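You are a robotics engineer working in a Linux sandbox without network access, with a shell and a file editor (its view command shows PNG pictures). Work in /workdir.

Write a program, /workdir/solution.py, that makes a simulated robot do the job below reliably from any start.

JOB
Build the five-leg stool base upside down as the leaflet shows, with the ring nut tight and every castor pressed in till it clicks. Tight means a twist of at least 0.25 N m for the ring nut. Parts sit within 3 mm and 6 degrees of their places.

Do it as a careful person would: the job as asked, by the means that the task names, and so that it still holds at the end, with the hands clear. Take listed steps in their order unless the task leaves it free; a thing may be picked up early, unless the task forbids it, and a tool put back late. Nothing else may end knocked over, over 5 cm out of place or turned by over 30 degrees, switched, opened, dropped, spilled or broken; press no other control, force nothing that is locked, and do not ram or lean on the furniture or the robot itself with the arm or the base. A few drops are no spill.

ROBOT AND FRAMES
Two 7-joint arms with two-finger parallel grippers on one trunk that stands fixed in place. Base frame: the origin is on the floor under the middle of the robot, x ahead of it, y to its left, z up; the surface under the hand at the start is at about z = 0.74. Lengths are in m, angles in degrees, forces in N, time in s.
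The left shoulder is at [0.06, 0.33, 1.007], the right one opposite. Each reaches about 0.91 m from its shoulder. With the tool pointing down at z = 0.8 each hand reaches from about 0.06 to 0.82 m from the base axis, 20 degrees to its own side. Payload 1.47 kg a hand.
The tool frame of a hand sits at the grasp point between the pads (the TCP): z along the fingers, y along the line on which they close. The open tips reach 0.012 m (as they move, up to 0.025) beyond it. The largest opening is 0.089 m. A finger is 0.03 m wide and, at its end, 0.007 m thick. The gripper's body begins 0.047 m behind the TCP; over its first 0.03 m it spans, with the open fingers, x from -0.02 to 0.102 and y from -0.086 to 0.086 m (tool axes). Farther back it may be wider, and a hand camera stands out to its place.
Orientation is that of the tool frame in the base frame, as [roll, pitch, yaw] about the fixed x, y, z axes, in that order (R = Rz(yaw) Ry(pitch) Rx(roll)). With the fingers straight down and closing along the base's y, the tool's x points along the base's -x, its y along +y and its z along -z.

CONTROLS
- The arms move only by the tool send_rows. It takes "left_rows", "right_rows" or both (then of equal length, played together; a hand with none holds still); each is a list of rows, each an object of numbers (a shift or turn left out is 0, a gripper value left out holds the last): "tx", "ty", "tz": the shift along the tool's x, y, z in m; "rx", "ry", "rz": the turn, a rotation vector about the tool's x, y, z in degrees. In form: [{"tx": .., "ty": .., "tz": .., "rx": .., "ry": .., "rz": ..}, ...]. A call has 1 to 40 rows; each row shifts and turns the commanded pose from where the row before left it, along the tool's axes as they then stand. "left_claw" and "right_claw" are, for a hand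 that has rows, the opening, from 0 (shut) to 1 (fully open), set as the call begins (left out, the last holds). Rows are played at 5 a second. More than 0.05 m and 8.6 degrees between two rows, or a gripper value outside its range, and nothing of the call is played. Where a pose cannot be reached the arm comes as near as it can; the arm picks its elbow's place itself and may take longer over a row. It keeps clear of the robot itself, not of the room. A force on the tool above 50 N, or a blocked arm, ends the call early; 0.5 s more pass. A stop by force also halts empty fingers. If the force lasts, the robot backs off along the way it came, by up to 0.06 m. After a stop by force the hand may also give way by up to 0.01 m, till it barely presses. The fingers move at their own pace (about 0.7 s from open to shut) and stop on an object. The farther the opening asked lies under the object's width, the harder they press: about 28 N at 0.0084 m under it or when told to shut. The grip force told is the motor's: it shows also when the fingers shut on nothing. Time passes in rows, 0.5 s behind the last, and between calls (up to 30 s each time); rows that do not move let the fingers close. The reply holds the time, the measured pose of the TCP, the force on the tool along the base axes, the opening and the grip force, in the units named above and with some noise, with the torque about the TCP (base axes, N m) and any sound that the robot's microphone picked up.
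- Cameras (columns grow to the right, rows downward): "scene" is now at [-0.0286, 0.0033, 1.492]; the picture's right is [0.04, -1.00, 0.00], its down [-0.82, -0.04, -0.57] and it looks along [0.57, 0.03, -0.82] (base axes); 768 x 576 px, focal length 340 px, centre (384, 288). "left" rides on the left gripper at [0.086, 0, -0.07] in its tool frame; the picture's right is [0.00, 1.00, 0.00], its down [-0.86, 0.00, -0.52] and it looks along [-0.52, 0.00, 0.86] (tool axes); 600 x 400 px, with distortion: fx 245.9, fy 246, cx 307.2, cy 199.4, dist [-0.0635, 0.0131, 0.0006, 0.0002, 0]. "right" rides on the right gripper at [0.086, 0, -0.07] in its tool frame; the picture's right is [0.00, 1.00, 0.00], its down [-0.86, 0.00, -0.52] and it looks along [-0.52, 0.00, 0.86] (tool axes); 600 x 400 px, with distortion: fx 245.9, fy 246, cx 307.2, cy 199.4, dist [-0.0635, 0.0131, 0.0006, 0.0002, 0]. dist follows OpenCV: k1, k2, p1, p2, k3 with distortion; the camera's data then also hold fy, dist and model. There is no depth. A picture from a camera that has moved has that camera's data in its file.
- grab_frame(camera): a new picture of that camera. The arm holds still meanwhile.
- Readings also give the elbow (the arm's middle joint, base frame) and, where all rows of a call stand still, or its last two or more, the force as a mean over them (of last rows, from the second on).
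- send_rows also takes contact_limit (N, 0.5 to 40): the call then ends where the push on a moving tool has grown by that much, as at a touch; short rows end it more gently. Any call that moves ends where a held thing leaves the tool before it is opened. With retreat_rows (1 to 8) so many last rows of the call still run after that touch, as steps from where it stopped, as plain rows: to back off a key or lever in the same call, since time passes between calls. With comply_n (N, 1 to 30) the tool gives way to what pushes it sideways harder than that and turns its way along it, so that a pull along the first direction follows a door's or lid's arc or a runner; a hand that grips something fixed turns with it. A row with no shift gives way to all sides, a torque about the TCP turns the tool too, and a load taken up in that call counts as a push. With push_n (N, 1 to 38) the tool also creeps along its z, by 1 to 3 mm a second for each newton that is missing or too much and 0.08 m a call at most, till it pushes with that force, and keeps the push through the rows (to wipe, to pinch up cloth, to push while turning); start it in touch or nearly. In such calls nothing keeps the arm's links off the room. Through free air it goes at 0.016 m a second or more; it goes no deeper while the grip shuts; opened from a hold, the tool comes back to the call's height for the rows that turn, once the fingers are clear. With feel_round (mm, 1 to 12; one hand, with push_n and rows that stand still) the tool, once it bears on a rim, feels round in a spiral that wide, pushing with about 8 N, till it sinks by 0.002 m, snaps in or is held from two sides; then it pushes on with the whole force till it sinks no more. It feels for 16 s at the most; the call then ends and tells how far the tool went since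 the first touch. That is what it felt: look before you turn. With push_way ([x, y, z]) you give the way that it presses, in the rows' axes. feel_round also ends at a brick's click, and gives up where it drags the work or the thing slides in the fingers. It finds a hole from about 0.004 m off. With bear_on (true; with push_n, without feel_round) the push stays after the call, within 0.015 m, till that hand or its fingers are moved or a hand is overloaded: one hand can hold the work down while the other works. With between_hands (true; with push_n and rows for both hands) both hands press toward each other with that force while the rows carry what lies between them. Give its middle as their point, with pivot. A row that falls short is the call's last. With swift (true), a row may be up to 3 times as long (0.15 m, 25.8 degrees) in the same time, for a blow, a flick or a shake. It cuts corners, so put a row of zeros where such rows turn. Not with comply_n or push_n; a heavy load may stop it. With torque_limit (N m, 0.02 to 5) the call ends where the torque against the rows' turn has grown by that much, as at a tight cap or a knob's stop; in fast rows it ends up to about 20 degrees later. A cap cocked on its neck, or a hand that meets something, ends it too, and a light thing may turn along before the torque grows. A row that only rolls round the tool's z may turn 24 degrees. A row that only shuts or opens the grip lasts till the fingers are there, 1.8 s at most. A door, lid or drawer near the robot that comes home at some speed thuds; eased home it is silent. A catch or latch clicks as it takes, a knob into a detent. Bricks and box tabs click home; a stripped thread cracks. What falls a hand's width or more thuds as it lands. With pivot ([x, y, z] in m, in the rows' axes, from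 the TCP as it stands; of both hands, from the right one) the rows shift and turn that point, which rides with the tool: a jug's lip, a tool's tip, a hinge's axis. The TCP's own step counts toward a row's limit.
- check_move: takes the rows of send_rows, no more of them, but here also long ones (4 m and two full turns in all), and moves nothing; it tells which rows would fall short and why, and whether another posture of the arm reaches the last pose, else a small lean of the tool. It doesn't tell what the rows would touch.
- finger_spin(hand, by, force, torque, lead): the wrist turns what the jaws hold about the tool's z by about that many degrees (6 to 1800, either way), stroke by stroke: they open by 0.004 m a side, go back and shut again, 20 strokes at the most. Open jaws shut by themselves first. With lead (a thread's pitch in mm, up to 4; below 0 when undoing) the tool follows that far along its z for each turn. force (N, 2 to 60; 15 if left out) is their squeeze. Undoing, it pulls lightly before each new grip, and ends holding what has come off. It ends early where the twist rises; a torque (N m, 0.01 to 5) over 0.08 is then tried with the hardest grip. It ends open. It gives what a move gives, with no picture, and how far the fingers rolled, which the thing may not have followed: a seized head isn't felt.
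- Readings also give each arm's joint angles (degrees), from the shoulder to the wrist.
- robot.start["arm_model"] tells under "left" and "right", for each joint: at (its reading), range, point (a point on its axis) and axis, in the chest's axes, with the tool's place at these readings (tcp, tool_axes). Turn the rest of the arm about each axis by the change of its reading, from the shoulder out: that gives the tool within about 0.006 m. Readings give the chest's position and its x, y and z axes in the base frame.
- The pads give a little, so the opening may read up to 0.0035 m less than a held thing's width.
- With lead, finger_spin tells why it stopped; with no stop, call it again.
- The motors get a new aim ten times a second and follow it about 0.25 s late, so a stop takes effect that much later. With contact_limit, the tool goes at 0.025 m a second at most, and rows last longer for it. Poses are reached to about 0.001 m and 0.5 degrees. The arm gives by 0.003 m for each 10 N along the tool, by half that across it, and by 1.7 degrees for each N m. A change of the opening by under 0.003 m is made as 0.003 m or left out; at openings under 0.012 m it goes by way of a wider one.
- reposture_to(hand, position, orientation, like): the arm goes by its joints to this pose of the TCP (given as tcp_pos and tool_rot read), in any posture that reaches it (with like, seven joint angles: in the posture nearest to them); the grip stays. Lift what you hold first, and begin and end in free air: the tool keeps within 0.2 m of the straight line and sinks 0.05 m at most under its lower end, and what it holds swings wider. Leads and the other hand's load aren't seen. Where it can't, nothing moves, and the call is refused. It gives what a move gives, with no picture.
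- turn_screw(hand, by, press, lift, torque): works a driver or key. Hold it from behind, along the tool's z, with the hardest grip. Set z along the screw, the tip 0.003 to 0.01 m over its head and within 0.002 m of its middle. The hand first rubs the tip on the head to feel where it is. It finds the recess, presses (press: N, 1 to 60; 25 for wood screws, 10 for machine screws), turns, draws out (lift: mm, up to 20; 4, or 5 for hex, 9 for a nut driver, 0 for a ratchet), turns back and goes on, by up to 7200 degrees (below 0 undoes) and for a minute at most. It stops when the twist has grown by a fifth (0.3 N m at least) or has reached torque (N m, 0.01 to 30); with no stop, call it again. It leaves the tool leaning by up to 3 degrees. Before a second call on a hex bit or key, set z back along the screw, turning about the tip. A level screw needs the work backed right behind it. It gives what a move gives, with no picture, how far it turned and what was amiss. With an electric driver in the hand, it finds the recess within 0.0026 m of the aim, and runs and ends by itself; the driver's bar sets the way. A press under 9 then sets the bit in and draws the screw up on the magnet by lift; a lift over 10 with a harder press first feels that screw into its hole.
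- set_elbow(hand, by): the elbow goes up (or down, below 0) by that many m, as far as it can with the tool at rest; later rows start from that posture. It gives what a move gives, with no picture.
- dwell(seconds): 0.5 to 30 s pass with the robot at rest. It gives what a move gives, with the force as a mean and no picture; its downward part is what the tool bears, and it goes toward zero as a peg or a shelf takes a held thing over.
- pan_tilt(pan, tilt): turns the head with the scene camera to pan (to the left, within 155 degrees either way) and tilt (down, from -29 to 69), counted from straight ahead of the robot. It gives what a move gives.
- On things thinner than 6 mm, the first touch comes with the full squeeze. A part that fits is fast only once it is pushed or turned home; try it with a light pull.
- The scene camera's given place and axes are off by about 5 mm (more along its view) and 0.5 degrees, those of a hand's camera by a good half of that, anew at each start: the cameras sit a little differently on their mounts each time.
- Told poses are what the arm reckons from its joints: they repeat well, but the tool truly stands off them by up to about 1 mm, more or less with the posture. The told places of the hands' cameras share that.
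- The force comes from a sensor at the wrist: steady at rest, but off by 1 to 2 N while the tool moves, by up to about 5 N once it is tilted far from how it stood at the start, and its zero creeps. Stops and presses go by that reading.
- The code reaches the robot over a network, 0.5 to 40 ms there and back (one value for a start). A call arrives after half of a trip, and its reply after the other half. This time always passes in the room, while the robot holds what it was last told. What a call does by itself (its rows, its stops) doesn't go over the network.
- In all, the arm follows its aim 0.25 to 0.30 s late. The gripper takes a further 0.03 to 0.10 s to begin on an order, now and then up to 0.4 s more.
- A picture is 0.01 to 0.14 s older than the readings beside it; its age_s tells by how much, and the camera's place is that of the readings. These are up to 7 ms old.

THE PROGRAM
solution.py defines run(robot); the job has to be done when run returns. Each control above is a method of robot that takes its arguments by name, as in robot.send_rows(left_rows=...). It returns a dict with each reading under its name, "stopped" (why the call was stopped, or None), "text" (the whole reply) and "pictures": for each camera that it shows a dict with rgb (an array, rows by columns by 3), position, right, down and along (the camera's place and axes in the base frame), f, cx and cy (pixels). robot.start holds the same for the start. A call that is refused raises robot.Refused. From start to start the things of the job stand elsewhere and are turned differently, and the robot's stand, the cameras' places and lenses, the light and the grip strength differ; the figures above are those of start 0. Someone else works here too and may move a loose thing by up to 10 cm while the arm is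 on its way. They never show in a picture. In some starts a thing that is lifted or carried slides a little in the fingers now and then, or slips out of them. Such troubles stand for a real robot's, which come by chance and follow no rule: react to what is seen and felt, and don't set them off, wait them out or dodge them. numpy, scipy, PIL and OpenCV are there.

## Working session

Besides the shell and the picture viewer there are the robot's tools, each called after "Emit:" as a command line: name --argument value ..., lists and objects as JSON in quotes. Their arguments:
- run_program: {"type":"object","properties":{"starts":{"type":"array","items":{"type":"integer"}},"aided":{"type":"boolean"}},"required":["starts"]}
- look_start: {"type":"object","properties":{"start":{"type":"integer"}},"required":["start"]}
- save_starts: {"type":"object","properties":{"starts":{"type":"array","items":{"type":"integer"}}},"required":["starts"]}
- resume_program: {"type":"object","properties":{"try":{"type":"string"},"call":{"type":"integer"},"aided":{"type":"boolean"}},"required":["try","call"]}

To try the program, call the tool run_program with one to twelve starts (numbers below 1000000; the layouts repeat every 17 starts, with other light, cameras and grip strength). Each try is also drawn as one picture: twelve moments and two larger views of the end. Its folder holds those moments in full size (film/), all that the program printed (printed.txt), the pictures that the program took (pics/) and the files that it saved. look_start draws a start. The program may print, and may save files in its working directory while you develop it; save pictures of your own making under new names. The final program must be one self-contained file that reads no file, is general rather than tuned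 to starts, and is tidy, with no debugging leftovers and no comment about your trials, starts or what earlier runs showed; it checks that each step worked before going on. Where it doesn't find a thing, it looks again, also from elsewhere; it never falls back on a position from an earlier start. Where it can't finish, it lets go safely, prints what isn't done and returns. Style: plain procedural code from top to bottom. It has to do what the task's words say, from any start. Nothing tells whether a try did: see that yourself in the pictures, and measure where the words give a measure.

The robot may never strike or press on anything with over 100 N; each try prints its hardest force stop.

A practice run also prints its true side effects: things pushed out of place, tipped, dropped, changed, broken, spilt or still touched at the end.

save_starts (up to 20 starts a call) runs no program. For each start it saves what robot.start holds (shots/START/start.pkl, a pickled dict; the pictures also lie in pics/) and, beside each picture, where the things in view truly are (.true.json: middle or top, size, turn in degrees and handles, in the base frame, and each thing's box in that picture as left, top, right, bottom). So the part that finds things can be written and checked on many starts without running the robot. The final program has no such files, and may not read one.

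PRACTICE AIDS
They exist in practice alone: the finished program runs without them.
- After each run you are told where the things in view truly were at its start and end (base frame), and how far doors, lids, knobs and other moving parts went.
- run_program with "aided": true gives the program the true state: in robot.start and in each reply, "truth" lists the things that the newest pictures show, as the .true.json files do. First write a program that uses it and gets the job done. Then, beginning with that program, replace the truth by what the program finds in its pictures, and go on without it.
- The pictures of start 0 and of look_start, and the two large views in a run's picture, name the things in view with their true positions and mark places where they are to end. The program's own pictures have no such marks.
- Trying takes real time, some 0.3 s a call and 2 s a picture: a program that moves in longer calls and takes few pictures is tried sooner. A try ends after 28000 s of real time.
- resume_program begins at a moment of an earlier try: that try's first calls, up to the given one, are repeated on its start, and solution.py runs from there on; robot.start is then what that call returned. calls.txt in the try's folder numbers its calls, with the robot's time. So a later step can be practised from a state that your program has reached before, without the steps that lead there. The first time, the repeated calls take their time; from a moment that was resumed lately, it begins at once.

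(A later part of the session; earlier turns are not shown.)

```bash
cd /workdir; cut -c1-260 runs/017_start16/dev.txt | head -230
```

```text
[2 t8] SURVEY real 7 cpu 2
[66 t84] room [273.0, -520.0] [841.8, 223.6, 741.4, -3.6, 29.9, 13.6] [[-0.9, 4.7, 5.5, 0.1, -0.2, -0.1], [-0.8, 2.3, 0.4, 0.0, 0.0, -0.2], [4.4, 0.5, 5.0, 0.1, -0.2, -0.1]]
[66 t84]    tray [525.0, -307.7, 749.7]/0.35F
[66 t84]    board [528.8, 488.8, 746.0]/0.59F
[66 t84]    hub [541.9, 199.0, 763.5]/0.35F
[66 t84]    plate [615.8, -221.4, 764.7]/0.66F
[66 t84]    nut [324.2, -99.7, 749.1]/0.68F
[66 t84]    leg [696.9, 487.4, 771.3]/0.56F [537.9, 469.8, 771.3]/0.61F [612.9, 484.9, 771.3]/0.59F [360.3, 475.4, 771.1]/0.57F [444.5, 478.6, 771.2]/0.58F
[66 t84]    insert [568.8, -303.6, 772.1]/0.64F [528.1, -309.8, 772.1]/0.64F [387.9, -328.4, 772.1]/0.64F [696.1, -305.5, 772.1]/0.67F [470.9, -311.3, 772.1]/0.61F
[66 t84]    castor [452.5, -382.6, 808.8]/0.58F [367.5, -383.8, 808.3]/0.55F [700.3, -429.2, 774.5]/0.50 [625.3, -382.4, 804.6]/0.56 [531.2, -387.8, 804.1]/0.50
[66 t84]   pick left hub [541.8, 199.0, 740.0, 0.0, 0.0, 66.8] fit cost 0.0 lean 0
[71 t122]     see hub True [0.65] [-0.2, 0.5, -0.0, -0.0, 0.0, -0.1]
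[73 t125]        left {'contact_limit': 5} F [0.2, 0.1, 0.4] w 50.7 z 817.5 Tz 0.01 
[76 t130]     picked w 37.7
[76 t130]   line_up None [523.0, 90.0, 740.0] lean 0 cost 0.0
[79 t134]     held hub [0.61] 0.61 [0.2, 1.0, 0.3, -0.0, -0.0, -2.8] w 37.7
[80 t136]     offset [0.2, 0.2, 30.2]
[81 t138]        left {'contact_limit': 4} F [0.1, 0.0, -8.9] w 37.7 z 818.3 Tz 0.0 stopped in row 12 (left hand): the force on the tool changed by as much as was asked; the commanded pose now lies on the row's line, as far along as the tool got
[81 t138]     lowered [0.8, -0.0, 0.5]
[85 t142]     see hub True [0.59] [0.8, -0.0, -0.0, -0.0, -0.0, 0.2]
[85 t142]   pick left leg [533.3, 368.9, 752.1, -0.0, -0.0, 87.4] fit cost 0.0 lean 0
[89 t149]     see leg True [0.69] [-0.1, 0.5, -0.0, -0.0, 0.0, -0.0]
[91 t153]        left {'contact_limit': 5} F [0.3, -0.2, 0.1] w 46.2 z 793.0 Tz 0.01 
[94 t157]     picked w 34.0
[94 t157]   line_up hub [555.7, 104.3, 740.0] lean 0 cost 0.0
[97 t161]     held leg [0.61] 0.61 [-0.9, 0.6, -0.3, 0.1, -0.2, 0.1] w 34.0
[97 t161]     see hub True [0.63] [-0.4, 0.1, -0.0, -0.0, 0.0, 0.0]
[100 t163]     held leg [0.63] 0.63 [-0.8, 0.8, -0.4, 0.5, -0.1, 0.0] w 34.0
[100 t163]     see hub True [0.62] [-0.0, 0.1, -0.0, -0.0, 0.0, 0.0]
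[103 t165]     held leg [0.63] 0.63 [-0.6, 0.6, -0.4, 0.2, -0.1, 0.1] w 34.0
[103 t165]     see hub True [0.63] [-0.1, -0.3, -0.0, -0.0, 0.0, -0.0]
[103 t165]     offset [-0.3, 0.3, 42.8]
[104 t168]        left {'contact_limit': 5, 'comply_n': 2} F [0.4, 0.0, 0.2] w 34.0 z 781.1 Tz 0.0 stopped in row 13 (left hand): the force on the tool changed by as much as was asked; the commanded pose now lies on the row's line, as far along as the tool got
[104 t168]     lowered [0.7, -0.5, 0.5]
[108 t172]     see hub True [0.7] [0.0, 0.1, -0.0, -0.0, 0.0, 0.0]
[108 t172]     height leg -0.0 [0.7, 0.72, 0.72, 0.3]
[108 t172]   pick left leg [616.3, 384.0, 752.2, -0.0, 0.0, 92.0] fit cost 0.0 lean 0
[112 t177]     see leg True [0.67] [-0.2, -0.3, -0.0, -0.0, -0.0, 0.1]
[114 t181]        left {'contact_limit': 5} F [0.2, -0.2, 0.1] w 45.2 z 794.2 Tz 0.01 
[117 t185]     picked w 34.0
[117 t185]   line_up hub [519.5, 124.8, 739.9] lean 0 cost 0.0
[120 t187]     held leg [0.57] 0.57 [0.6, 0.8, -2.5, 0.0, 2.8, 0.4] w 34.0
[120 t187]     see hub True [0.68] [-0.0, -0.2, -0.0, -0.0, -0.0, -0.1]
[123 t189]     held leg [0.61] 0.61 [0.9, 1.2, -2.7, 0.1, 3.3, 0.4] w 34.0
[123 t189]     see hub True [0.63] [-0.1, -0.1, -0.0, 0.0, -0.0, 0.0]
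[126 t191]     held leg [0.57] 0.57 [0.9, 0.9, -2.7, 0.0, 2.8, 0.4] w 34.0
[126 t191]     see hub True [0.63] [0.2, -0.2, -0.0, 0.0, 0.0, 0.0]
[129 t192]     held leg [0.56] 0.56 [0.9, 0.9, -2.7, 0.0, 2.8, 0.4] w 34.0
[129 t192]     see hub True [0.63] [-0.0, 0.0, -0.0, 0.0, 0.0, -0.0]
[130 t194]     offset [0.5, -0.4, 43.0]
[131 t197]        left {'contact_limit': 5, 'comply_n': 2} F [-0.5, 0.0, 0.6] w 34.0 z 783.7 Tz -0.04 stopped in row 13 (left hand): the force on the tool changed by as much as was asked; the commanded pose now lies on the row's line, as far along as the tool 
[131 t197]     lowered [0.2, -0.1, 0.3]
[135 t200]     see hub True [0.72] [-0.1, 0.2, -0.0, 0.0, -0.0, 0.0]
[135 t200]     height leg -0.2 [0.72, 0.72, 0.72, 0.27]
[135 t200]   pick left leg [700.3, 386.5, 752.2, -0.0, 0.0, 91.9] fit cost 0.0 lean 0
[139 t206]     see leg True [0.69] [-0.5, 0.4, -0.0, -0.0, -0.0, 0.1]
[141 t210]        left {'contact_limit': 5} F [0.3, -0.4, 0.0] w 45.2 z 792.3 Tz 0.0 
[144 t214]     picked w 34.0
[144 t214]   line_up hub [505.9, 59.3, 739.9] lean 0 cost 0.0
[148 t220]     held leg [0.57] 0.57 [-0.3, -0.4, 0.0, -0.3, -0.4, -0.3] w 34.0
[148 t220]     see hub True [0.65] [0.3, -0.0, -0.0, 0.0, -0.0, 0.0]
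[151 t222]     held leg [0.59] 0.59 [0.2, 0.2, 0.1, -0.7, -0.3, -0.3] w 34.0
[151 t222]     see hub True [0.66] [0.1, -0.0, -0.0, -0.0, 0.0, 0.0]
[151 t222]     offset [-0.1, 0.4, 42.9]
[152 t225]        left {'contact_limit': 5, 'comply_n': 2} F [-0.4, 0.1, 0.1] w 34.0 z 781.0 Tz 0.02 stopped in row 13 (left hand): the force on the tool changed by as much as was asked; the commanded pose now lies on the row's line, as far along as the tool g
[152 t225]     lowered [0.9, -0.4, 0.9]
[156 t229]     see hub True [0.71] [-0.2, 0.1, -0.0, -0.0, 0.0, -0.0]
[156 t229]     height leg 0.3 [0.71, 0.68, 0.68, 0.43]
[156 t229]   pick left leg [448.2, 377.7, 752.1, -0.1, 0.1, 92.1] fit cost 0.0 lean 0
[161 t237]     see leg True [0.68] [-0.1, -0.2, -0.0, -0.0, -0.0, 0.0]
[163 t241]        left {'contact_limit': 5} F [0.3, 0.1, 0.1] w 45.2 z 793.4 Tz 0.0 
[166 t246]     picked w 34.0
[166 t246]   line_up hub [489.2, 96.9, 739.9] lean 0 cost 0.0
[170 t250]     held leg [0.57] 0.57 [-0.8, -0.3, 0.1, -0.2, -0.7, -0.2] w 34.0
[170 t250]     see hub True [0.7] [-0.1, -0.2, -0.0, -0.0, -0.0, 0.0]
[173 t252]     held leg [0.58] 0.58 [-0.7, -0.3, 0.2, -0.2, -0.7, -0.2] w 34.0
[173 t252]     see hub True [0.66] [0.2, -0.2, 0.0, 0.0, 0.0, 0.0]
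[176 t254]     held leg [0.57] 0.57 [-0.4, -0.3, 0.1, -0.3, -0.4, -0.2] w 34.0
[176 t254]     see hub True [0.7] [0.1, 0.3, 0.0, -0.0, 0.0, 0.0]
[179 t256]     held leg [0.58] 0.58 [-0.7, 0.0, 0.2, -0.2, -0.6, -0.2] w 34.0
[179 t256]     see hub True [0.67] [-0.1, -0.3, 0.0, 0.0, 0.0, -0.0]
[180 t257]     offset [0.3, 0.5, 43.1]
[181 t260]        left {'contact_limit': 5, 'comply_n': 2} F [0.1, 0.2, 1.8] w 34.0 z 781.6 Tz 0.04 stopped in row 13 (left hand): the force on the tool changed by as much as was asked; the commanded pose now lies on the row's line, as far along as the tool go
[181 t260]     lowered [-0.3, -1.1, 0.1]
[185 t264]     see hub True [0.74] [-0.3, 0.1, 0.0, 0.0, 0.0, -0.0]
[185 t264]     height leg 0.1 [0.74, 0.74, 0.74, 0.46]
[185 t264]   pick left leg [364.2, 374.5, 752.0, -0.0, 0.0, 92.2] fit cost 0.0 lean 0
[189 t270]     see leg True [0.69] [0.1, 0.2, -0.0, -0.0, -0.0, -0.2]
[191 t273]        left {'contact_limit': 5} F [0.0, -0.1, -0.1] w 45.2 z 793.6 Tz 0.0 
[194 t278]     picked w 34.0
[194 t278]   line_up hub [546.8, 63.5, 739.9] lean 0 cost 0.0
[198 t285]     held leg [0.57] 0.57 [0.3, 0.9, -0.1, -0.1, -0.5, 0.2] w 34.0
[198 t285]     see hub True [0.7] [0.6, 0.5, -0.0, 0.0, 0.0, -0.0]
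[201 t287]     held leg [0.55] 0.55 [0.5, 1.2, -0.2, -0.5, -0.4, 0.3] w 34.0
[201 t287]     see hub True [0.66] [-0.2, 0.1, 0.0, -0.0, -0.0, 0.0]
[201 t287]     offset [0.1, 0.1, 42.2]
[202 t290]        left {'contact_limit': 5, 'comply_n': 2} F [0.4, -0.7, 0.8] w 34.0 z 781.8 Tz 0.0 stopped in row 13 (left hand): the force on the tool changed by as much as was asked; the commanded pose now lies on the row's line, as far along as the tool go
[202 t290]     lowered [0.4, 0.4, 0.6]
[206 t294]     see hub True [0.75] [-0.1, -0.2, -0.0, 0.0, 0.0, -0.0]
[206 t294]     height leg 0.2 [0.75, 0.7, 0.7, 0.27]
[206 t294]   pick right plate [615.8, -221.4, 760.9, -0.0, 0.0, -0.0] fit cost 0.0 lean 0
[211 t302]     see plate True [0.67] [0.8, 0.2, 0.0, 0.0, 0.0, -0.0]
[213 t306]        right {'contact_limit': 5} F [-0.1, 0.3, -0.4] w 63.9 z 788.7 Tz 0.0 
[216 t310]     picked w 50.3
[216 t310]   line_up hub [523.6, 89.9, 785.9] lean 0 cost 0.0
[219 t314]     held plate [0.59] 0.59 [0.6, -0.4, -0.6, -0.3, -0.3, -0.0] w 50.3
[219 t314]     see hub True [0.49] [0.4, -1.3, 0.0, -0.0, -0.0, 0.1]
[222 t316]     held plate [0.58] 0.58 [0.3, -0.5, -0.5, -0.4, -0.4, -0.0] w 50.3
[222 t316]     see hub True [0.63] [0.1, 0.3, 0.0, -0.0, 0.0, -0.1]
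[222 t316]     offset [-0.0, -0.4, 36.5]
[223 t319]        right {'contact_limit': 5, 'comply_n': 2} F [-0.4, -0.1, -2.9] w 50.3 z 815.0 Tz -0.01 stopped in row 12 (right hand): the force on the tool changed by as much as was asked; the commanded pose now lies on the row's line, as far along as the t
[223 t319]     lowered [0.5, -0.0, 1.6]
[227 t323]     see hub True [0.62] [0.1, -0.4, -0.0, 0.0, -0.0, 0.1]
[227 t323]     height plate 1.5 [0.62, 0.64, 0.65, 0.65]
[227 t323]   pick left nut [324.2, -99.7, 740.1, -0.0, 0.0, 0.0] fit cost 0.0 lean 0
[232 t332]     see nut True [0.57] [0.5, 1.2, 0.0, -0.0, -0.0, 0.0]
[234 t336]        left {'contact_limit': 5} F [0.4, -0.4, -0.3] w 67.3 z 765.8 Tz -0.01 
[237 t340]     picked w 56.8
[237 t340]   line_up hub [524.1, 88.5, 813.9] lean 0 cost 0.0
[240 t342]     held nut [0.42] 0.42 [-0.6, 0.6, -1.0, 0.2, -1.6, 0.0] w 56.8
[240 t342]     see hub True [0.54] [-0.4, 1.5, 0.0, 0.0, -0.0, -0.0]
[243 t344]     held nut [0.44] 0.44 [-1.7, 0.5, 0.5, -0.0, -2.5, -0.0] w 56.8
[243 t344]     see hub True [0.58] [0.1, 0.2, 0.0, -0.0, -0.0, 0.1]
[246 t346]     held nut [0.43] 0.43 [-1.3, 0.8, 0.3, 0.0, -2.3, 0.0] w 56.8
[246 t346]     see hub True [0.57] [0.0, 0.1, 0.0, -0.0, 0.0, -0.0]
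[246 t346]     offset [-0.4, -0.3, 14.6]
[247 t348]        left {'contact_limit': 5, 'comply_n': 2} F [2.1, -1.9, -3.1] w 56.8 z 834.3 Tz -0.01 
[247 t348]     lowered [0.0, -0.0, -5.9]
[251 t351]     see hub True [0.57] [-0.4, -0.1, 0.0, 0.0, -0.0, -0.2]
[251 t351]     height nut -5.7 [0.57, 0.55, 0.56, 0.3]
[251 t351] SCREW_NUT nut real 510 cpu 57
[251 t351] STEADY leg real 510 cpu 57
[255 t362]        left {'contact_limit': 5} F [0.5, -0.4, -0.2] w 54.7 z 775.4 Tz 0.0 
[260 t372]        right {'contact_limit': 5} F [0.2, 0.1, -0.3] w 70.0 z 833.8 Tz -0.01 
[262 t382]        right {'push_n': 2, 'torque_limit': 0.2} F [0.7, -3.3, 1.7] w 56.8 z 832.9 Tz 0.03 
[266 t398]        right {'push_n': 2, 'torque_limit': 0.2} F [-3.8, -5.4, 3.1] w 56.8 z 831.6 Tz 0.02 
[270 t416]        right {'push_n': 2, 'torque_limit': 0.2} F [-3.2, -4.6, 2.3] w 56.4 z 830.1 Tz 0.03 
[274 t432]        right {'push_n': 2, 'torque_limit': 0.2} F [-1.7, -3.4, 2.4] w 56.1 z 829.1 Tz 0.03 
[278 t449]        right {'push_n': 2, 'torque_limit': 0.2} F [0.3, 0.8, -0.3] w 55.1 z 827.5 Tz -0.32 stopped in row 40 (right hand): the torque grew by the amount asked; the commanded pose is now the measured one
[286 t459]     see hub True [0.61] [-0.2, -1.4, 0.0, 0.0, -0.0, -2.4]
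[286 t459]     height nut 0.3 [0.61, 0.56, 0.56, 0.25]
[289 t465] STRAIGHTEN_LEGS real 770 cpu 58
[302 t483]     stool [2.5, 2.4, 2.8, 2.5, 2.4] [0.62, 0.15, 0.62, 0.14, 0.17, 0.69, 0.14, 0.69, 0.15, 0.13, 0.63, 0.2, 0.64, 0.2, 0.18, 0.65, 0.12, 0.65, 0.12, 0.12, 0.65, 0.14, 0.65, 0.16, 0.18]
[302 t483] STEADY leg real 795 cpu 60
[307 t496]        left {'contact_limit': 5} F [0.0, -0.3, -0.4] w 54.7 z 775.4 Tz 0.0 
[310 t500] STEADY leg real 812 cpu 60
[314 t508]        left {'contact_limit': 5} F [0.3, -0.3, -0.3] w 54.7 z 775.3 Tz 0.01 
[317 t513] STEADY leg real 826 cpu 60
[321 t520]        left {'contact_limit': 5} F [0.5, -0.4, -0.2] w 54.7 z 774.8 Tz -0.01 
[324 t524] STEADY leg real 838 cpu 60
[329 t535]        right {'contact_limit': 5} F [0.5, -0.1, -0.7] w 55.8 z 775.1 Tz -0.01 
[332 t539] STEADY leg real 854 cpu 60
[337 t550]        right {'contact_limit': 5} F [0.3, 0.1, 0.1] w 54.7 z 774.5 Tz 0.0 
[354 t571]     stool [0.7, 0.6, 0.7, 0.2, 0.8] [0.63, 0.63, 0.63, 0.16, 0.19, 0.69, 0.69, 0.69, 0.15, 0.15, 0.64, 0.65, 0.64, 0.19, 0.27, 0.65, 0.65, 0.65, 0.14, 0.15, 0.67, 0.67, 0.67, 0.16, 0.2]
[354 t571] FIT_INSERT insert real 889 cpu 64
[354 t571]   pick left insert [568.8, -303.6, 752.0, -0.0, 0.0, -0.0] fit cost 0.5 lean 30
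[359 t583]     see insert True [0.69] [-0.6, 1.0, 0.0, -0.0, 0.0, 0.0]
[361 t587]        left {'contact_limit': 5} F [0.2, 0.4, 3.1] w 34.7 z 799.3 Tz -0.02 
[364 t591]     picked w 23.5
[364 t591]   line_up leg [740.7, 176.5, 765.5] lean 30 cost 0.0
[368 t597]     held insert [0.6] 0.6 [1.0, -0.2, -0.7, -0.3, -1.3, -0.2] w 23.5
[368 t597]     see leg True [0.56] [0.3, 0.3, 0.0, -0.0, 0.0, 0.0]
[371 t600]     held insert [0.61] 0.61 [0.8, -0.2, -0.4, -0.1, -1.1, -0.1] w 23.5
[371 t600]     see leg True [0.61] [-0.4, -0.3, 0.0, -0.0, 0.0, 0.0]
[371 t600]     offset [0.2, 0.3, 23.5]
[372 t602]        left {'contact_limit': 5, 'comply_n': 2} F [0.3, -0.5, -0.6] w 23.5 z 811.7 Tz 0.07 
[372 t602]     lowered [-0.1, 0.3, 0.5]
[376 t605]     see leg True [0.53] [2.7, 1.4, -0.0, -0.0, 0.0, 0.1]
[376 t605]     height insert 2.5 [0.53, 0.58, 0.67, 0.67]
[376 t605] PRESS_DOWN real 939 cpu 65
[379 t611]        left {'contact_limit': 12} F [-0.1, -0.5, 0.3] w 0.0 z 814.7 Tz 0.05 stopped in row 11 (left hand): the force on the tool changed by as much as was asked; the commanded pose now lies on the row's line, as far along as the tool got
[383 t615]     see leg True [0.5] [0.7, 1.0, 0.0, -0.0, -0.0, -0.4]
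[383 t615]     height insert 5.3 [0.5, 0.7, 0.72, 0.71]
[383 t615] FAILED fit_insert the insert is not in its socket
[383 t615] RECOVER insert real 954 cpu 65
[385 t618] HUNT insert real 956 cpu 65
[396 t632] FIT_INSERT insert real 975 cpu 67
[396 t632]   pick right insert [696.1, -305.5, 752.0, -0.0, 0.0, -0.0] fit cost 0.0 lean 0
[401 t644]     see insert True [0.69] [-0.4, -0.4, 0.0, -0.0, -0.0, 0.0]
[403 t648]        right {'contact_limit': 5} F [0.6, 0.5, -0.5] w 35.7 z 798.2 Tz 0.0 
[406 t652]     picked w 23.5
[406 t652]   line_up None [543.0, -100.0, 740.0] lean 0 cost 3.2
[409 t656]     held insert [0.56] 0.56 [-0.3, -1.2, -0.5, 0.1, -1.1, 0.0] w 23.5
[410 t658]     offset [-0.1, -0.1, 29.3]
[411 t661]        right {'contact_limit': 4} F [0.0, 0.1, -0.5] w 23.5 z 786.1 Tz -0.01 stopped in row 13 (right hand): the force on the tool changed by as much as was asked; the commanded pose now lies on the row's line, as far along as the tool got
[411 t661]     lowered [1.2, -0.4, 0.4]
[415 t664]     see insert True [0.64] [0.0, -0.2, 0.0, -0.0, -0.0, -0.0]
[415 t664]   pick left insert [543.0, -100.2, 740.0, -0.0, -0.0, 30.0] fit cost 0.0 lean 0
[420 t674]     see insert True [0.68] [0.1, 1.7, 0.0, 0.0, -0.0, 0.0]
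[422 t678]        left {'contact_limit': 5} F [-0.1, -0.3, -0.7] w 35.4 z 786.3 Tz 0.0 
[425 t682]     picked w 22.8
[425 t682]   line_up leg [744.3, 178.0, 765.5] lean 0 cost 0.0
[428 t689]     held insert [0.58] 0.58 [-0.5, 0.3, -0.5, 0.3, -1.6, 0.0] w 22.8
[428 t689]     see leg True [0.57] [-2.8, -1.0, -0.0, -0.0, -0.0, -0.5]
[431 t691]     held insert [0.6] 0.6 [-0.9, 0.3, -0.5, 0.5, -1.9, 0.0] w 22.8
[431 t691]     see leg True [0.6] [0.4, 0.0, -0.0, -0.0, -0.0, -0.0]
[431 t691]     offset [-0.3, -0.0, 22.8]
[432 t692]        left {'contact_limit': 5, 'comply_n': 2} F [-0.3, 0.0, 0.1] w 22.8 z 833.3 Tz -0.02 stopped in row 3 (left hand): the force on the tool changed by as much as was asked; the commanded pose now lies on the row's line, as far along as the tool g
[433 t710]        left {'push_n': 8, 'feel_round': 4, 'push_way': [-0.03, -0.01, 1.0]} F [1.2, -0.4, 6.7] w 22.8 z 833.0 Tz 0.0 the left tool went since the first touch: [-0.0004, 0.0, -0.0001]
[434 t710]        left {'contact_limit': 7, 'comply_n': 2} F [-0.1, -0.4, 0.8] w 22.8 z 833.0 Tz 0.0 stopped in row 3 (left hand): the force on the tool changed by as much as was asked; the commanded pose now lies on the row's line, as far along as the tool go
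[435 t728]        left {'push_n': 8, 'feel_round': 4, 'push_way': [-0.01, -0.01, 1.0]} F [-2.8, -0.5, 7.7] w 22.8 z 832.9 Tz -0.01 the left tool went since the first touch: [0.0006, -0.0005, -0.0001]
[436 t729]        left {'contact_limit': 7, 'comply_n': 2} F [-0.8, -0.2, 0.1] w 22.8 z 833.0 Tz -0.01 stopped in row 3 (left hand): the force on the tool changed by as much as was asked; the commanded pose now lies on the row's line, as far along as the tool 
[436 t729]     lowered [3.8, -2.1, 21.7]
[436 t729] FAILED fit_insert the insert did not go in
[436 t729] RECOVER insert real 1179 cpu 71
[437 t730]   line_up None [543.0, -100.0, 740.0] lean 2 cost 0.0
[440 t735]     held insert [0.51] 0.51 [-1.2, -0.8, -1.3, 0.4, -0.5, 0.0] w 22.8
[441 t736]     offset [-0.2, 0.4, 30.0]
[442 t739]        left {'contact_limit': 4} F [-0.5, 0.0, -0.4] w 22.8 z 786.1 Tz -0.01 stopped in row 13 (left hand): the force on the tool changed by as much as was asked; the commanded pose now lies on the row's line, as far along as the tool got
[442 t739]     lowered [-0.3, 0.1, 1.1]
[446 t742]     see insert True [0.59] [0.0, -0.4, 0.0, 0.0, 0.0, -0.0]
[446 t742] FIT_INSERT insert real 1198 cpu 72
[446 t742]   pick left insert [543.0, -100.4, 740.0, 0.0, -0.0, 180.0] fit cost 0.0 lean 0
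[450 t750]     see insert True [0.68] [0.7, 0.5, 0.0, -0.0, -0.0, -0.0]
[452 t753]        left {'contact_limit': 5} F [-0.3, -0.2, -0.9] w 36.7 z 786.4 Tz 0.0 
[455 t758]     picked w 22.8
[455 t758]   line_up leg [742.5, 175.5, 765.5] lean 0 cost 0.0
[458 t762]     held insert [0.54] 0.54 [-1.1, 0.0, -0.7, -0.7, -0.8, -0.0] w 22.8
[458 t762]     see leg True [0.56] [-1.6, -0.1, 0.0, -0.0, 0.0, -1.7]
[461 t764]     held insert [0.53] 0.53 [-1.3, -0.3, -0.7, -0.5, -0.7, -0.0] w 22.8
[461 t764]     see leg True [0.63] [-0.4, 0.1, 0.0, -0.0, -0.0, 0.0]
[461 t764]     offset [0.2, 0.3, 23.2]
[462 t765]        left {'contact_limit': 5, 'comply_n': 2} F [-0.2, 0.0, -0.9] w 22.8 z 833.7 Tz -0.01 stopped in row 3 (left hand): the force on the tool changed by as much as was asked; the commanded pose now lies on the row's line, as far along as the tool 
[463 t782]        left {'push_n': 8, 'feel_round': 4, 'push_way': [-0.02, 0.02, 1.0]} F [-1.5, -0.7, 8.2] w 22.8 z 833.3 Tz -0.01 the left tool went since the first touch: [-0.0005, -0.0006, -0.0003]
[464 t784]        left {'contact_limit': 7, 'comply_n': 2} F [-0.1, 0.1, -0.2] w 22.8 z 833.2 Tz 0.0 stopped in row 4 (left hand): the force on the tool changed by as much as was asked; the commanded pose now lies on the row's line, as far along as the tool go
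[465 t801]        left {'push_n': 8, 'feel_round': 4, 'push_way': [-0.03, 0.01, 1.0]} F [-1.1, -0.1, 7.8] w 22.8 z 833.0 Tz -0.01 the left tool went since the first touch: [-0.0006, -0.0002, -0.0001]
[466 t802]        left {'contact_limit': 7, 'comply_n': 2} F [-0.1, 0.1, -0.2] w 22.8 z 833.0 Tz 0.0 stopped in row 3 (left hand): the force on the tool changed by as much as was asked; the commanded pose now lies on the row's line, as far along as the tool go
[466 t802]     lowered [4.1, -1.7, 21.7]
[466 t802] FAILED fit_insert the insert did not go in
[466 t802] RECOVER insert real 1355 cpu 73
```

```bash
cd /workdir; cat > lg.sh <<'EOF'
#!/bin/bash
# lg.sh run from to
awk -v a=${2:-0} -v b=${3:-99999} '{n=substr($1,2)+0; if($1 !~ /^\[/ || (n>=a && n<=b)) print}' runs/$1/dev.txt | sed -e "s/stopped in row \([0-9]*\) ([a-z]* hand): the force on the tool changed by as much.*/STOP\1/" -e "s/stopped in row \([0-9]*\) ([a-z]* hand): the torque grew.*/TSTOP\1/" -e "s/'//g" -e 's/contact_limit/cl/; s/comply_n/cn/; s/-0\.0\([],]\)/0\1/g; s/\.0\([],]\)/\1/g; s/, / /g; s/   */  /g' | cut -c1-${4:-200}
EOF
chmod +x lg.sh; ./lg.sh 017_start1 180 270; echo; ./lg.sh 017_start6 0 330 | grep -v "held\|cl: 5}" | head -120
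```

```text
[180 t269]  left {cl: 5} F [0.4 0.1 0.5] w 45.2 z 793.6 Tz 0.01 
[183 t273]  picked w 34.4
[183 t273]  line_up hub [506.5 43.9 739.8] lean 0 cost 0.0
[186 t276]  held leg [0.71] 0.71 [0 0.4 -0.3 0 0.3 -0.1] w 34.0
[186 t276]  see hub False [0.28] [0 0 0 0 0 0]
[192 t282]  see hub False [0.27] [0 0 0 0 0 0]
[192 t282] RECOVER leg real 430 cpu 58
[193 t284]  line_up None [515 320 740] lean 0 cost 0.0
[196 t288]  held leg [0.71] 0.71 [-0.4 0.5 -0.4 0.1 0.2 0] w 34.0
[197 t289]  offset [-0.6 0.2 30]
[198 t292]  left {cl: 4} F [-0.2 0.1 0.3] w 34.0 z 781.5 Tz 0.0 STOP13
[198 t292]  lowered [1.2 0.5 0.1]
[202 t296]  see leg True [0.73] [1.4 0.6 0 0 0 -0.1]
[202 t296]  pick left leg [516.5 320.6 740 0 0 -0.1] fit cost 0.6 lean 0
[206 t299]  see leg True [0.74] [0 -0.2 0 0 0 0]
[208 t303]  left {cl: 5} F [-0.1 0.2 0.1] w 45.2 z 781.6 Tz 0.01 
[211 t307]  picked w 34.0
[211 t307]  line_up hub [506.5 43.9 739.8] lean 0 cost 0.0
[214 t311]  held leg [0.7] 0.7 [-0.4 0.7 -0.2 0 0.2 -0.2] w 34.0
[214 t311]  see hub False [0.29] [0 0 0 0 0 0]
[221 t318]  see hub False [0.26] [0 0 0 0 0 0]
[221 t318] RECOVER leg real 485 cpu 60
[222 t321]  line_up None [515 320 740] lean 0 cost 0.0
[225 t325]  held leg [0.67] 0.67 [-1.1 -0.2 -3.1 0.3 -3.7 0.2] w 34.0
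[226 t326]  offset [-0.2 -0.4 29.7]
[227 t329]  left {cl: 4} F [0.7 0.4 0.1] w 34.0 z 783.5 Tz 0.01 STOP13
[227 t329]  lowered [1.1 0.7 -0.5]
[231 t332]  see leg True [0.73] [0.1 0.3 0 0 0 0.2]
[231 t332]  pick left leg [515.1 320.3 740 0 0 0.2] fit cost 0.6 lean 0
[235 t336]  see leg True [0.73] [0.2 0.1 0 0 0 0.1]
[237 t340]  left {cl: 5} F [0 0.3 0] w 45.2 z 781.2 Tz 0.02 
[240 t344]  picked w 34.0
[240 t344]  line_up hub [506.5 43.9 739.8] lean 0 cost 0.0
[243 t346]  held leg [0.71] 0.71 [-0.5 0.5 -0.4 0 0.1 0] w 34.0
[243 t346]  see hub False [0.28] [0 0 0 0 0 0]
[249 t353]  see hub False [0.28] [0 0 0 0 0 0]
[249 t353] RECOVER leg real 538 cpu 61
[250 t355]  line_up None [515 320 740] lean 0 cost 0.0
[253 t358]  held leg [0.7] 0.7 [-0.8 0.4 -0.8 0.1 0 0] w 34.0
[254 t358]  offset [-0.8 0 30.7]
[255 t362]  left {cl: 4} F [0.6 -0.1 0] w 34.0 z 781.1 Tz 0.01 STOP12
[255 t362]  lowered [1.2 0 0.8]
[259 t365]  see leg True [0.73] [0.2 0.1 0 0 0 0]
[259 t365]  pick left leg [515.2 320.1 740 0 0 0] fit cost 0.6 lean 0
[263 t369]  see leg True [0.74] [0.4 -0.2 0 0 0 0]
[265 t372]  left {cl: 5} F [0.2 0.2 0] w 45.2 z 781.1 Tz 0.02 
[268 t377]  picked w 34.0
[268 t377]  line_up hub [506.5 43.9 739.8] lean 0 cost 0.0

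[2 t7] SURVEY real 6 cpu 2
[37 t44]  POSTURE off by 10 right [30.8 3.7 0 113.9 -0.4 42.4 1.2] [20.7 3.8 10.5 113.8 -1.7 42.4 1.9]
[66 t82] room [327 -517] [863.8 93 740.2 -0.6 29.7 0.9] [[2.3 1.7 1.6 -0.3 -0.2 -0.2] [1.4 -0.4 -1.7 -0.5 0.1 0.2] [1.9 -0.1 -11.1 0.1 -0.3 -0.2]]
[66 t82]  tray [581 -306.4 749.6]/0.26F
[66 t82]  board [585.8 555.5 746.1]/0.61F
[66 t82]  hub [641.6 149.6 763.8]/0.41F
[66 t82]  plate [673.7 -221.4 755.9]/0.45F
[66 t82]  nut [457.2 -207.9 760.9]/0.50F
[66 t82]  leg [816.6 428.2 759.3]/0.53F [669.4 548.6 771.3]/0.54F [585.3 548.4 771.2]/0.55F [501 548.5 771.2]/0.55F [488.1 351.2 759.2]/0.52F
[66 t82]  insert [629.7 -325.6 772]/0.58F [766.8 -274.6 771.9]/0.60F [415.2 -308.4 772]/0.56F [549.2 -328.8 772]/0.58F [499.9 -308.8 772]/0.57F
[66 t82]  castor [505.4 -379.2 806.7]/0.57F [420 -379 806.9]/0.56F [672.6 -380.1 806.2]/0.54F [587.6 -379.1 806.3]/0.55F [740.7 -383.3 802.8]/0.50
[66 t82]  pick left hub [641.6 149.5 740.4 0 0 0.9] fit cost 0.0 lean 0
[71 t122]  see hub True [0.55] [0.6 0.3 0 0 0 0]
[76 t130]  picked w 37.4
[76 t130]  line_up None [547 160 740] lean 0 cost 0.0
[80 t135]  offset [0 -0.3 30.2]
[81 t138]  left {cl: 4} F [0.5 -0.1 -9.5] w 36.7 z 819.3 Tz 0.04 STOP13
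[81 t138]  lowered [0.6 0.6 0.5]
[85 t142]  see hub True [0.62] [0.8 0.5 0 0 0 0.2]
[85 t142]  pick left leg [573.4 297.1 740.1 -0.1 0 147.6] fit cost 0.0 lean 0
[89 t148]  see leg True [0.69] [0.4 -0.6 0 0 0 0]
[94 t156]  picked w 33.9
[94 t156]  line_up hub [521.9 137 740] lean 0 cost 0.0
[98 t161]  see hub True [0.65] [0.8 0.2 0 0 0 -0.1]
[101 t163]  see hub True [0.64] [0.1 -0.1 0 0 0 0]
[104 t165]  see hub True [0.62] [-0.1 0.1 0 0 0 0]
[107 t166]  see hub True [0.65] [0 -0.3 0 0 0 0]
[108 t168]  offset [0.6 -0.8 42.8]
[109 t171]  left {cl: 5 cn: 2} F [-0.3 -0.1 -0.2] w 33.9 z 781.8 Tz 0.02 STOP13
[109 t171]  lowered [0.8 -0.1 0.4]
[113 t174]  see hub True [0.71] [0 0.1 0 0 0 0]
[113 t174]  height leg -0.5 [0.71 0.72 0.72 0.46]
[113 t174]  pick left leg [669.3 447.7 752.1 0 0 89.9] fit cost 0.0 lean 0
[118 t183]  see leg True [0.68] [-0.4 0.1 0 0 0 0]
[123 t192] RECOVER leg real 281 cpu 44
[125 t195] HUNT leg real 284 cpu 44
[136 t206]  pick left leg [670.3 442.1 752 0 0 90] fit cost 0.0 lean 0
[140 t216]  see leg True [0.66] [-0.2 1.2 0 0 0 0]
[145 t224]  picked w 33.9
[145 t224]  line_up hub [555.7 194.8 739.9] lean 0 cost 0.0
[148 t226]  see hub True [0.65] [-0.8 0 0 0 0 0.1]
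[151 t228]  see hub True [0.61] [0 0.2 0 0 0 0]
[151 t228]  offset [0.4 -0.2 42.9]
[152 t232]  left {cl: 5 cn: 2} F [0.1 0.1 0.3] w 33.9 z 782.1 Tz -0.03 STOP13
[152 t232]  lowered [0.2 -0.4 0]
[156 t235]  see hub True [0.68] [0.1 -0.1 0 0 0 0]
[156 t235]  height leg -1.2 [0.68 0.69 0.69 0.24]
[156 t235]  pick left leg [501 447.5 752 0 0 90] fit cost 0.0 lean 0
[160 t240]  see leg True [0.67] [-0.3 0 0 0 0 0]
[165 t248]  picked w 33.9
[165 t248]  line_up hub [517.4 178 739.9] lean 0 cost 0.0
[166 t251]  POSTURE off by 15 left [16.4 -0.4 0 138.7 0 41.7 -13.4] [1.6 -0.7 14.8 139 0.2 41.4 -13.5]
[168 t252]  see hub True [0.71] [0.2 -0.4 0 0 0 0]
[171 t254]  see hub True [0.66] [0.1 0.1 0 0 0 0]
[174 t256]  see hub True [0.62] [0.1 -0.1 0 0 0 0]
[174 t256]  offset [0.1 -0.2 43.8]
[175 t259]  left {cl: 5 cn: 2} F [0.6 0.1 -0.3] w 33.9 z 781.3 Tz 0.02 STOP13
[175 t259]  lowered [0.3 0.2 0.4]
[179 t262]  see hub True [0.74] [0 0.1 0 0 0 0]
[179 t262]  height leg -0.2 [0.74 0.71 0.71 0.31]
[179 t262]  pick left leg [585.2 447.5 752.1 0 0 90] fit cost 0.0 lean 0
[183 t268]  see leg True [0.66] [-0.2 0.1 0 0 0 0]
[188 t276]  picked w 33.9
[188 t276]  line_up hub [562.6 128.5 739.9] lean 0 cost 0.0
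[192 t284]  see hub True [0.65] [0.2 0.5 0 0 0 0]
[195 t286]  see hub True [0.58] [0 0.2 0 0 0 0]
[195 t286]  offset [-0.2 0.2 43.2]
[196 t289]  left {cl: 5 cn: 2} F [0.5 -0.1 -0.4] w 33.9 z 781.4 Tz 0.03 STOP13
[196 t289]  lowered [0.4 -0.1 0.4]
[200 t293]  see hub True [0.68] [0.1 0.2 0 0 0 0]
[200 t293]  height leg 0.3 [0.68 0.69 0.7 0.27]
[200 t293]  pick left leg [770 338.6 740.1 0 0 62.5] fit cost 0.6 lean 15
[204 t298]  see leg True [0.68] [0.6 0.9 0 0 0 0.2]
[209 t306]  picked w 33.9
[209 t306]  line_up hub [583.4 165 739.9] lean 15 cost 0.0
[212 t309]  see hub True [0.48] [-1.6 -0.7 0 0 0 0.4]
[215 t311]  see hub False [0.1] [0 0 0 0 0 0]
[221 t318]  see hub False [0.31] [0 0 0 0 0 0]
[221 t318] RECOVER leg real 460 cpu 52
[222 t320]  line_up None [496 -120 740] lean 15 cost 0.0
[226 t324]  offset [-0.5 -0.1 30.1]
[227 t327]  left {cl: 4} F [0.4 0 0] w 33.9 z 781.7 Tz -0.04 STOP13
[227 t327]  lowered [1.4 0.7 -0.7]
[231 t331]  see leg True [0.67] [0.1 0.6 0 0 0 -0.5]
[231 t331]  pick left leg [496.2 -119.4 740 0 0 -0.5] fit cost 0.0 lean 0
[235 t338]  see leg True [0.63] [0.1 0.8 0 0 0 -0.1]
[240 t346]  picked w 33.9
[240 t346]  line_up hub [581.8 164.5 739.9] lean 0 cost 0.0
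[244 t350]  see hub True [0.7] [0.8 0.5 0 0 0 -0.3]
[247 t352]  see hub True [0.65] [-0.1 -0.2 0 0 0 0]
[247 t352]  offset [-0.4 0 42.7]
[248 t355]  left {cl: 5 cn: 2} F [0.5 -0.2 0.1] w 33.9 z 781.2 Tz 0.02 STOP13
[248 t355]  lowered [0.8 -0.1 0.1]
[252 t359]  see hub True [0.73] [0.1 0.1 0 0 0 0]
[252 t359]  height leg 0.4 [0.73 0.7 0.46 0.36]
[252 t359]  pick right plate [673.7 -221.4 752.1 0 0 0] fit cost 0.0 lean 0
[257 t367]  see plate False [0.3] [0 0 0 0 0 0]
[257 t367] RECOVER plate real 526 cpu 54
[259 t370] HUNT plate real 529 cpu 54
[270 t382]  pick right plate [674.1 -222.4 757.5 0 0 0] fit cost 0.0 lean 0
[274 t387]  see plate True [0.49] [-0.8 1.4 0 0 0 0]
[279 t395]  picked w 51.9
[279 t395]  line_up hub [547.8 160.9 785.9] lean 0 cost 0.0
[282 t397]  see hub True [0.5] [-3.4 -1.3 0 0 0 -0.1]
[285 t399]  see hub True [0.56] [0 0.1 0 0 0 0]
[285 t399]  offset [0.4 0.2 36.3]
[286 t402]  right {cl: 5 cn: 2} F [0.6 -0.3 -1.9] w 51.9 z 812.3 Tz 0.0 STOP12
[286 t402]  lowered [0 0.8 0.4]
[290 t406]  see hub True [0.6] [-0.2 -0.1 0 0 0 0]
[290 t406]  height plate 0.9 [0.6 0.68 0.68 0.68]
[290 t406]  pick left nut [457.2 -207.9 751.9 0 0 -0.4] fit cost 0.0 lean 0
[295 t417]  see nut True [0.51] [1.9 0.5 0 0 0 0]
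[300 t425]  picked w 55.4
[300 t425]  line_up hub [544.2 159.6 813.8] lean 0 cost 0.0
[303 t432]  see hub True [0.48] [4.2 1.3 0 0 0 0.4]
[306 t434]  see hub True [0.52] [0.1 -0.4 0 0 0 -0.1]
[309 t436]  see hub True [0.54] [-0.1 0.2 0 0 0 0]
[309 t436]  offset [0 0 13.9]
[310 t438]  left {cl: 5 cn: 2} F [1.7 -2.4 0.6] w 55.4 z 835.9 Tz 0.01 
[310 t438]  lowered [0.2 -1 -4.9]
```

```bash
cd /workdir; ./lg.sh 017_start1 66 186 | grep "see hub\|height\|line_up"; cat mont.py; python3 mont.py v/a.png 2 0.85 runs/017_start1/o0186see.jpg runs/017_start6/o0215see.jpg runs/017_start16/o0376see.jpg runs/017_start6/o0257see.jpg
```

```text
[71 t116]  see hub True [0.68] [-0.1 -0.3 0 0 0 0]
[76 t124]  line_up None [476 60 740] lean 0 cost 0.0
[85 t136]  see hub True [0.6] [-0.2 1.4 0 0 0 0]
[94 t153]  line_up hub [468.5 27.2 740] lean 0 cost 0.0
[98 t160]  see hub True [0.66] [0.1 0 0 0 0 0]
[101 t162]  see hub True [0.62] [0 -0.1 0 0 0 0]
[106 t168]  see hub True [0.69] [0 0.1 0 0 0 0]
[106 t168]  height leg 0.3 [0.69 0.7 0.71 0.29]
[115 t186]  line_up hub [502 84.8 739.9] lean 0 cost 0.0
[118 t188]  see hub True [0.68] [0.1 -0.1 0 0 0 0.1]
[121 t190]  see hub True [0.63] [-0.2 0.3 0 0 0 0]
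[124 t192]  see hub True [0.64] [0.3 -0.3 0 0 0 0]
[127 t193]  see hub True [0.63] [-0.2 0.2 0 0 0 0]
[133 t201]  see hub True [0.72] [0.2 -0.1 0 0 0 0]
[133 t201]  height leg -0.0 [0.72 0.74 0.74 0.47]
[142 t217]  line_up hub [441.3 57.8 739.8] lean 0 cost 0.0
[146 t223]  see hub True [0.73] [-0.1 0.1 0 0 0 0]
[149 t224]  see hub True [0.69] [0.2 -0.3 0 0 0 0]
[154 t231]  see hub True [0.75] [0.1 0.3 0 0 0 0]
[154 t231]  height leg -0.2 [0.75 0.69 0.7 0.46]
[163 t246]  line_up hub [462 93.6 739.8] lean 0 cost 0.0
[166 t251]  see hub True [0.72] [-0.1 -0.2 0 0 0 -0.1]
[169 t253]  see hub True [0.66] [0 0 0 0 0 0]
[174 t260]  see hub True [0.73] [0.2 0 0 0 0 0]
[174 t260]  height leg -0.3 [0.73 0.74 0.75 0.23]
[183 t273]  line_up hub [506.5 43.9 739.8] lean 0 cost 0.0
[186 t276]  see hub False [0.28] [0 0 0 0 0 0]
import sys
from PIL import Image, ImageDraw
out=sys.argv[1]; cols=int(sys.argv[2]); sc=float(sys.argv[3]); fs=sys.argv[4:]
ims=[Image.open(f).convert('RGB') for f in fs]
w=int(max(i.width for i in ims)*sc); h=int(max(i.height for i in ims)*sc)
M=Image.new('RGB',(w*cols,h*((len(ims)+cols-1)//cols)))
for k,im in enumerate(ims):
    im=im.point(lambda v:int(255*(v/255)**0.7))
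    im=im.resize((int(im.width*sc),int(im.height*sc)),Image.LANCZOS)
    ImageDraw.Draw(im).text((3,3),fs[k].split('/')[-1],fill=(255,255,0))
    M.paste(im,((k%cols)*w,(k//cols)*h))
M.save(out)
```

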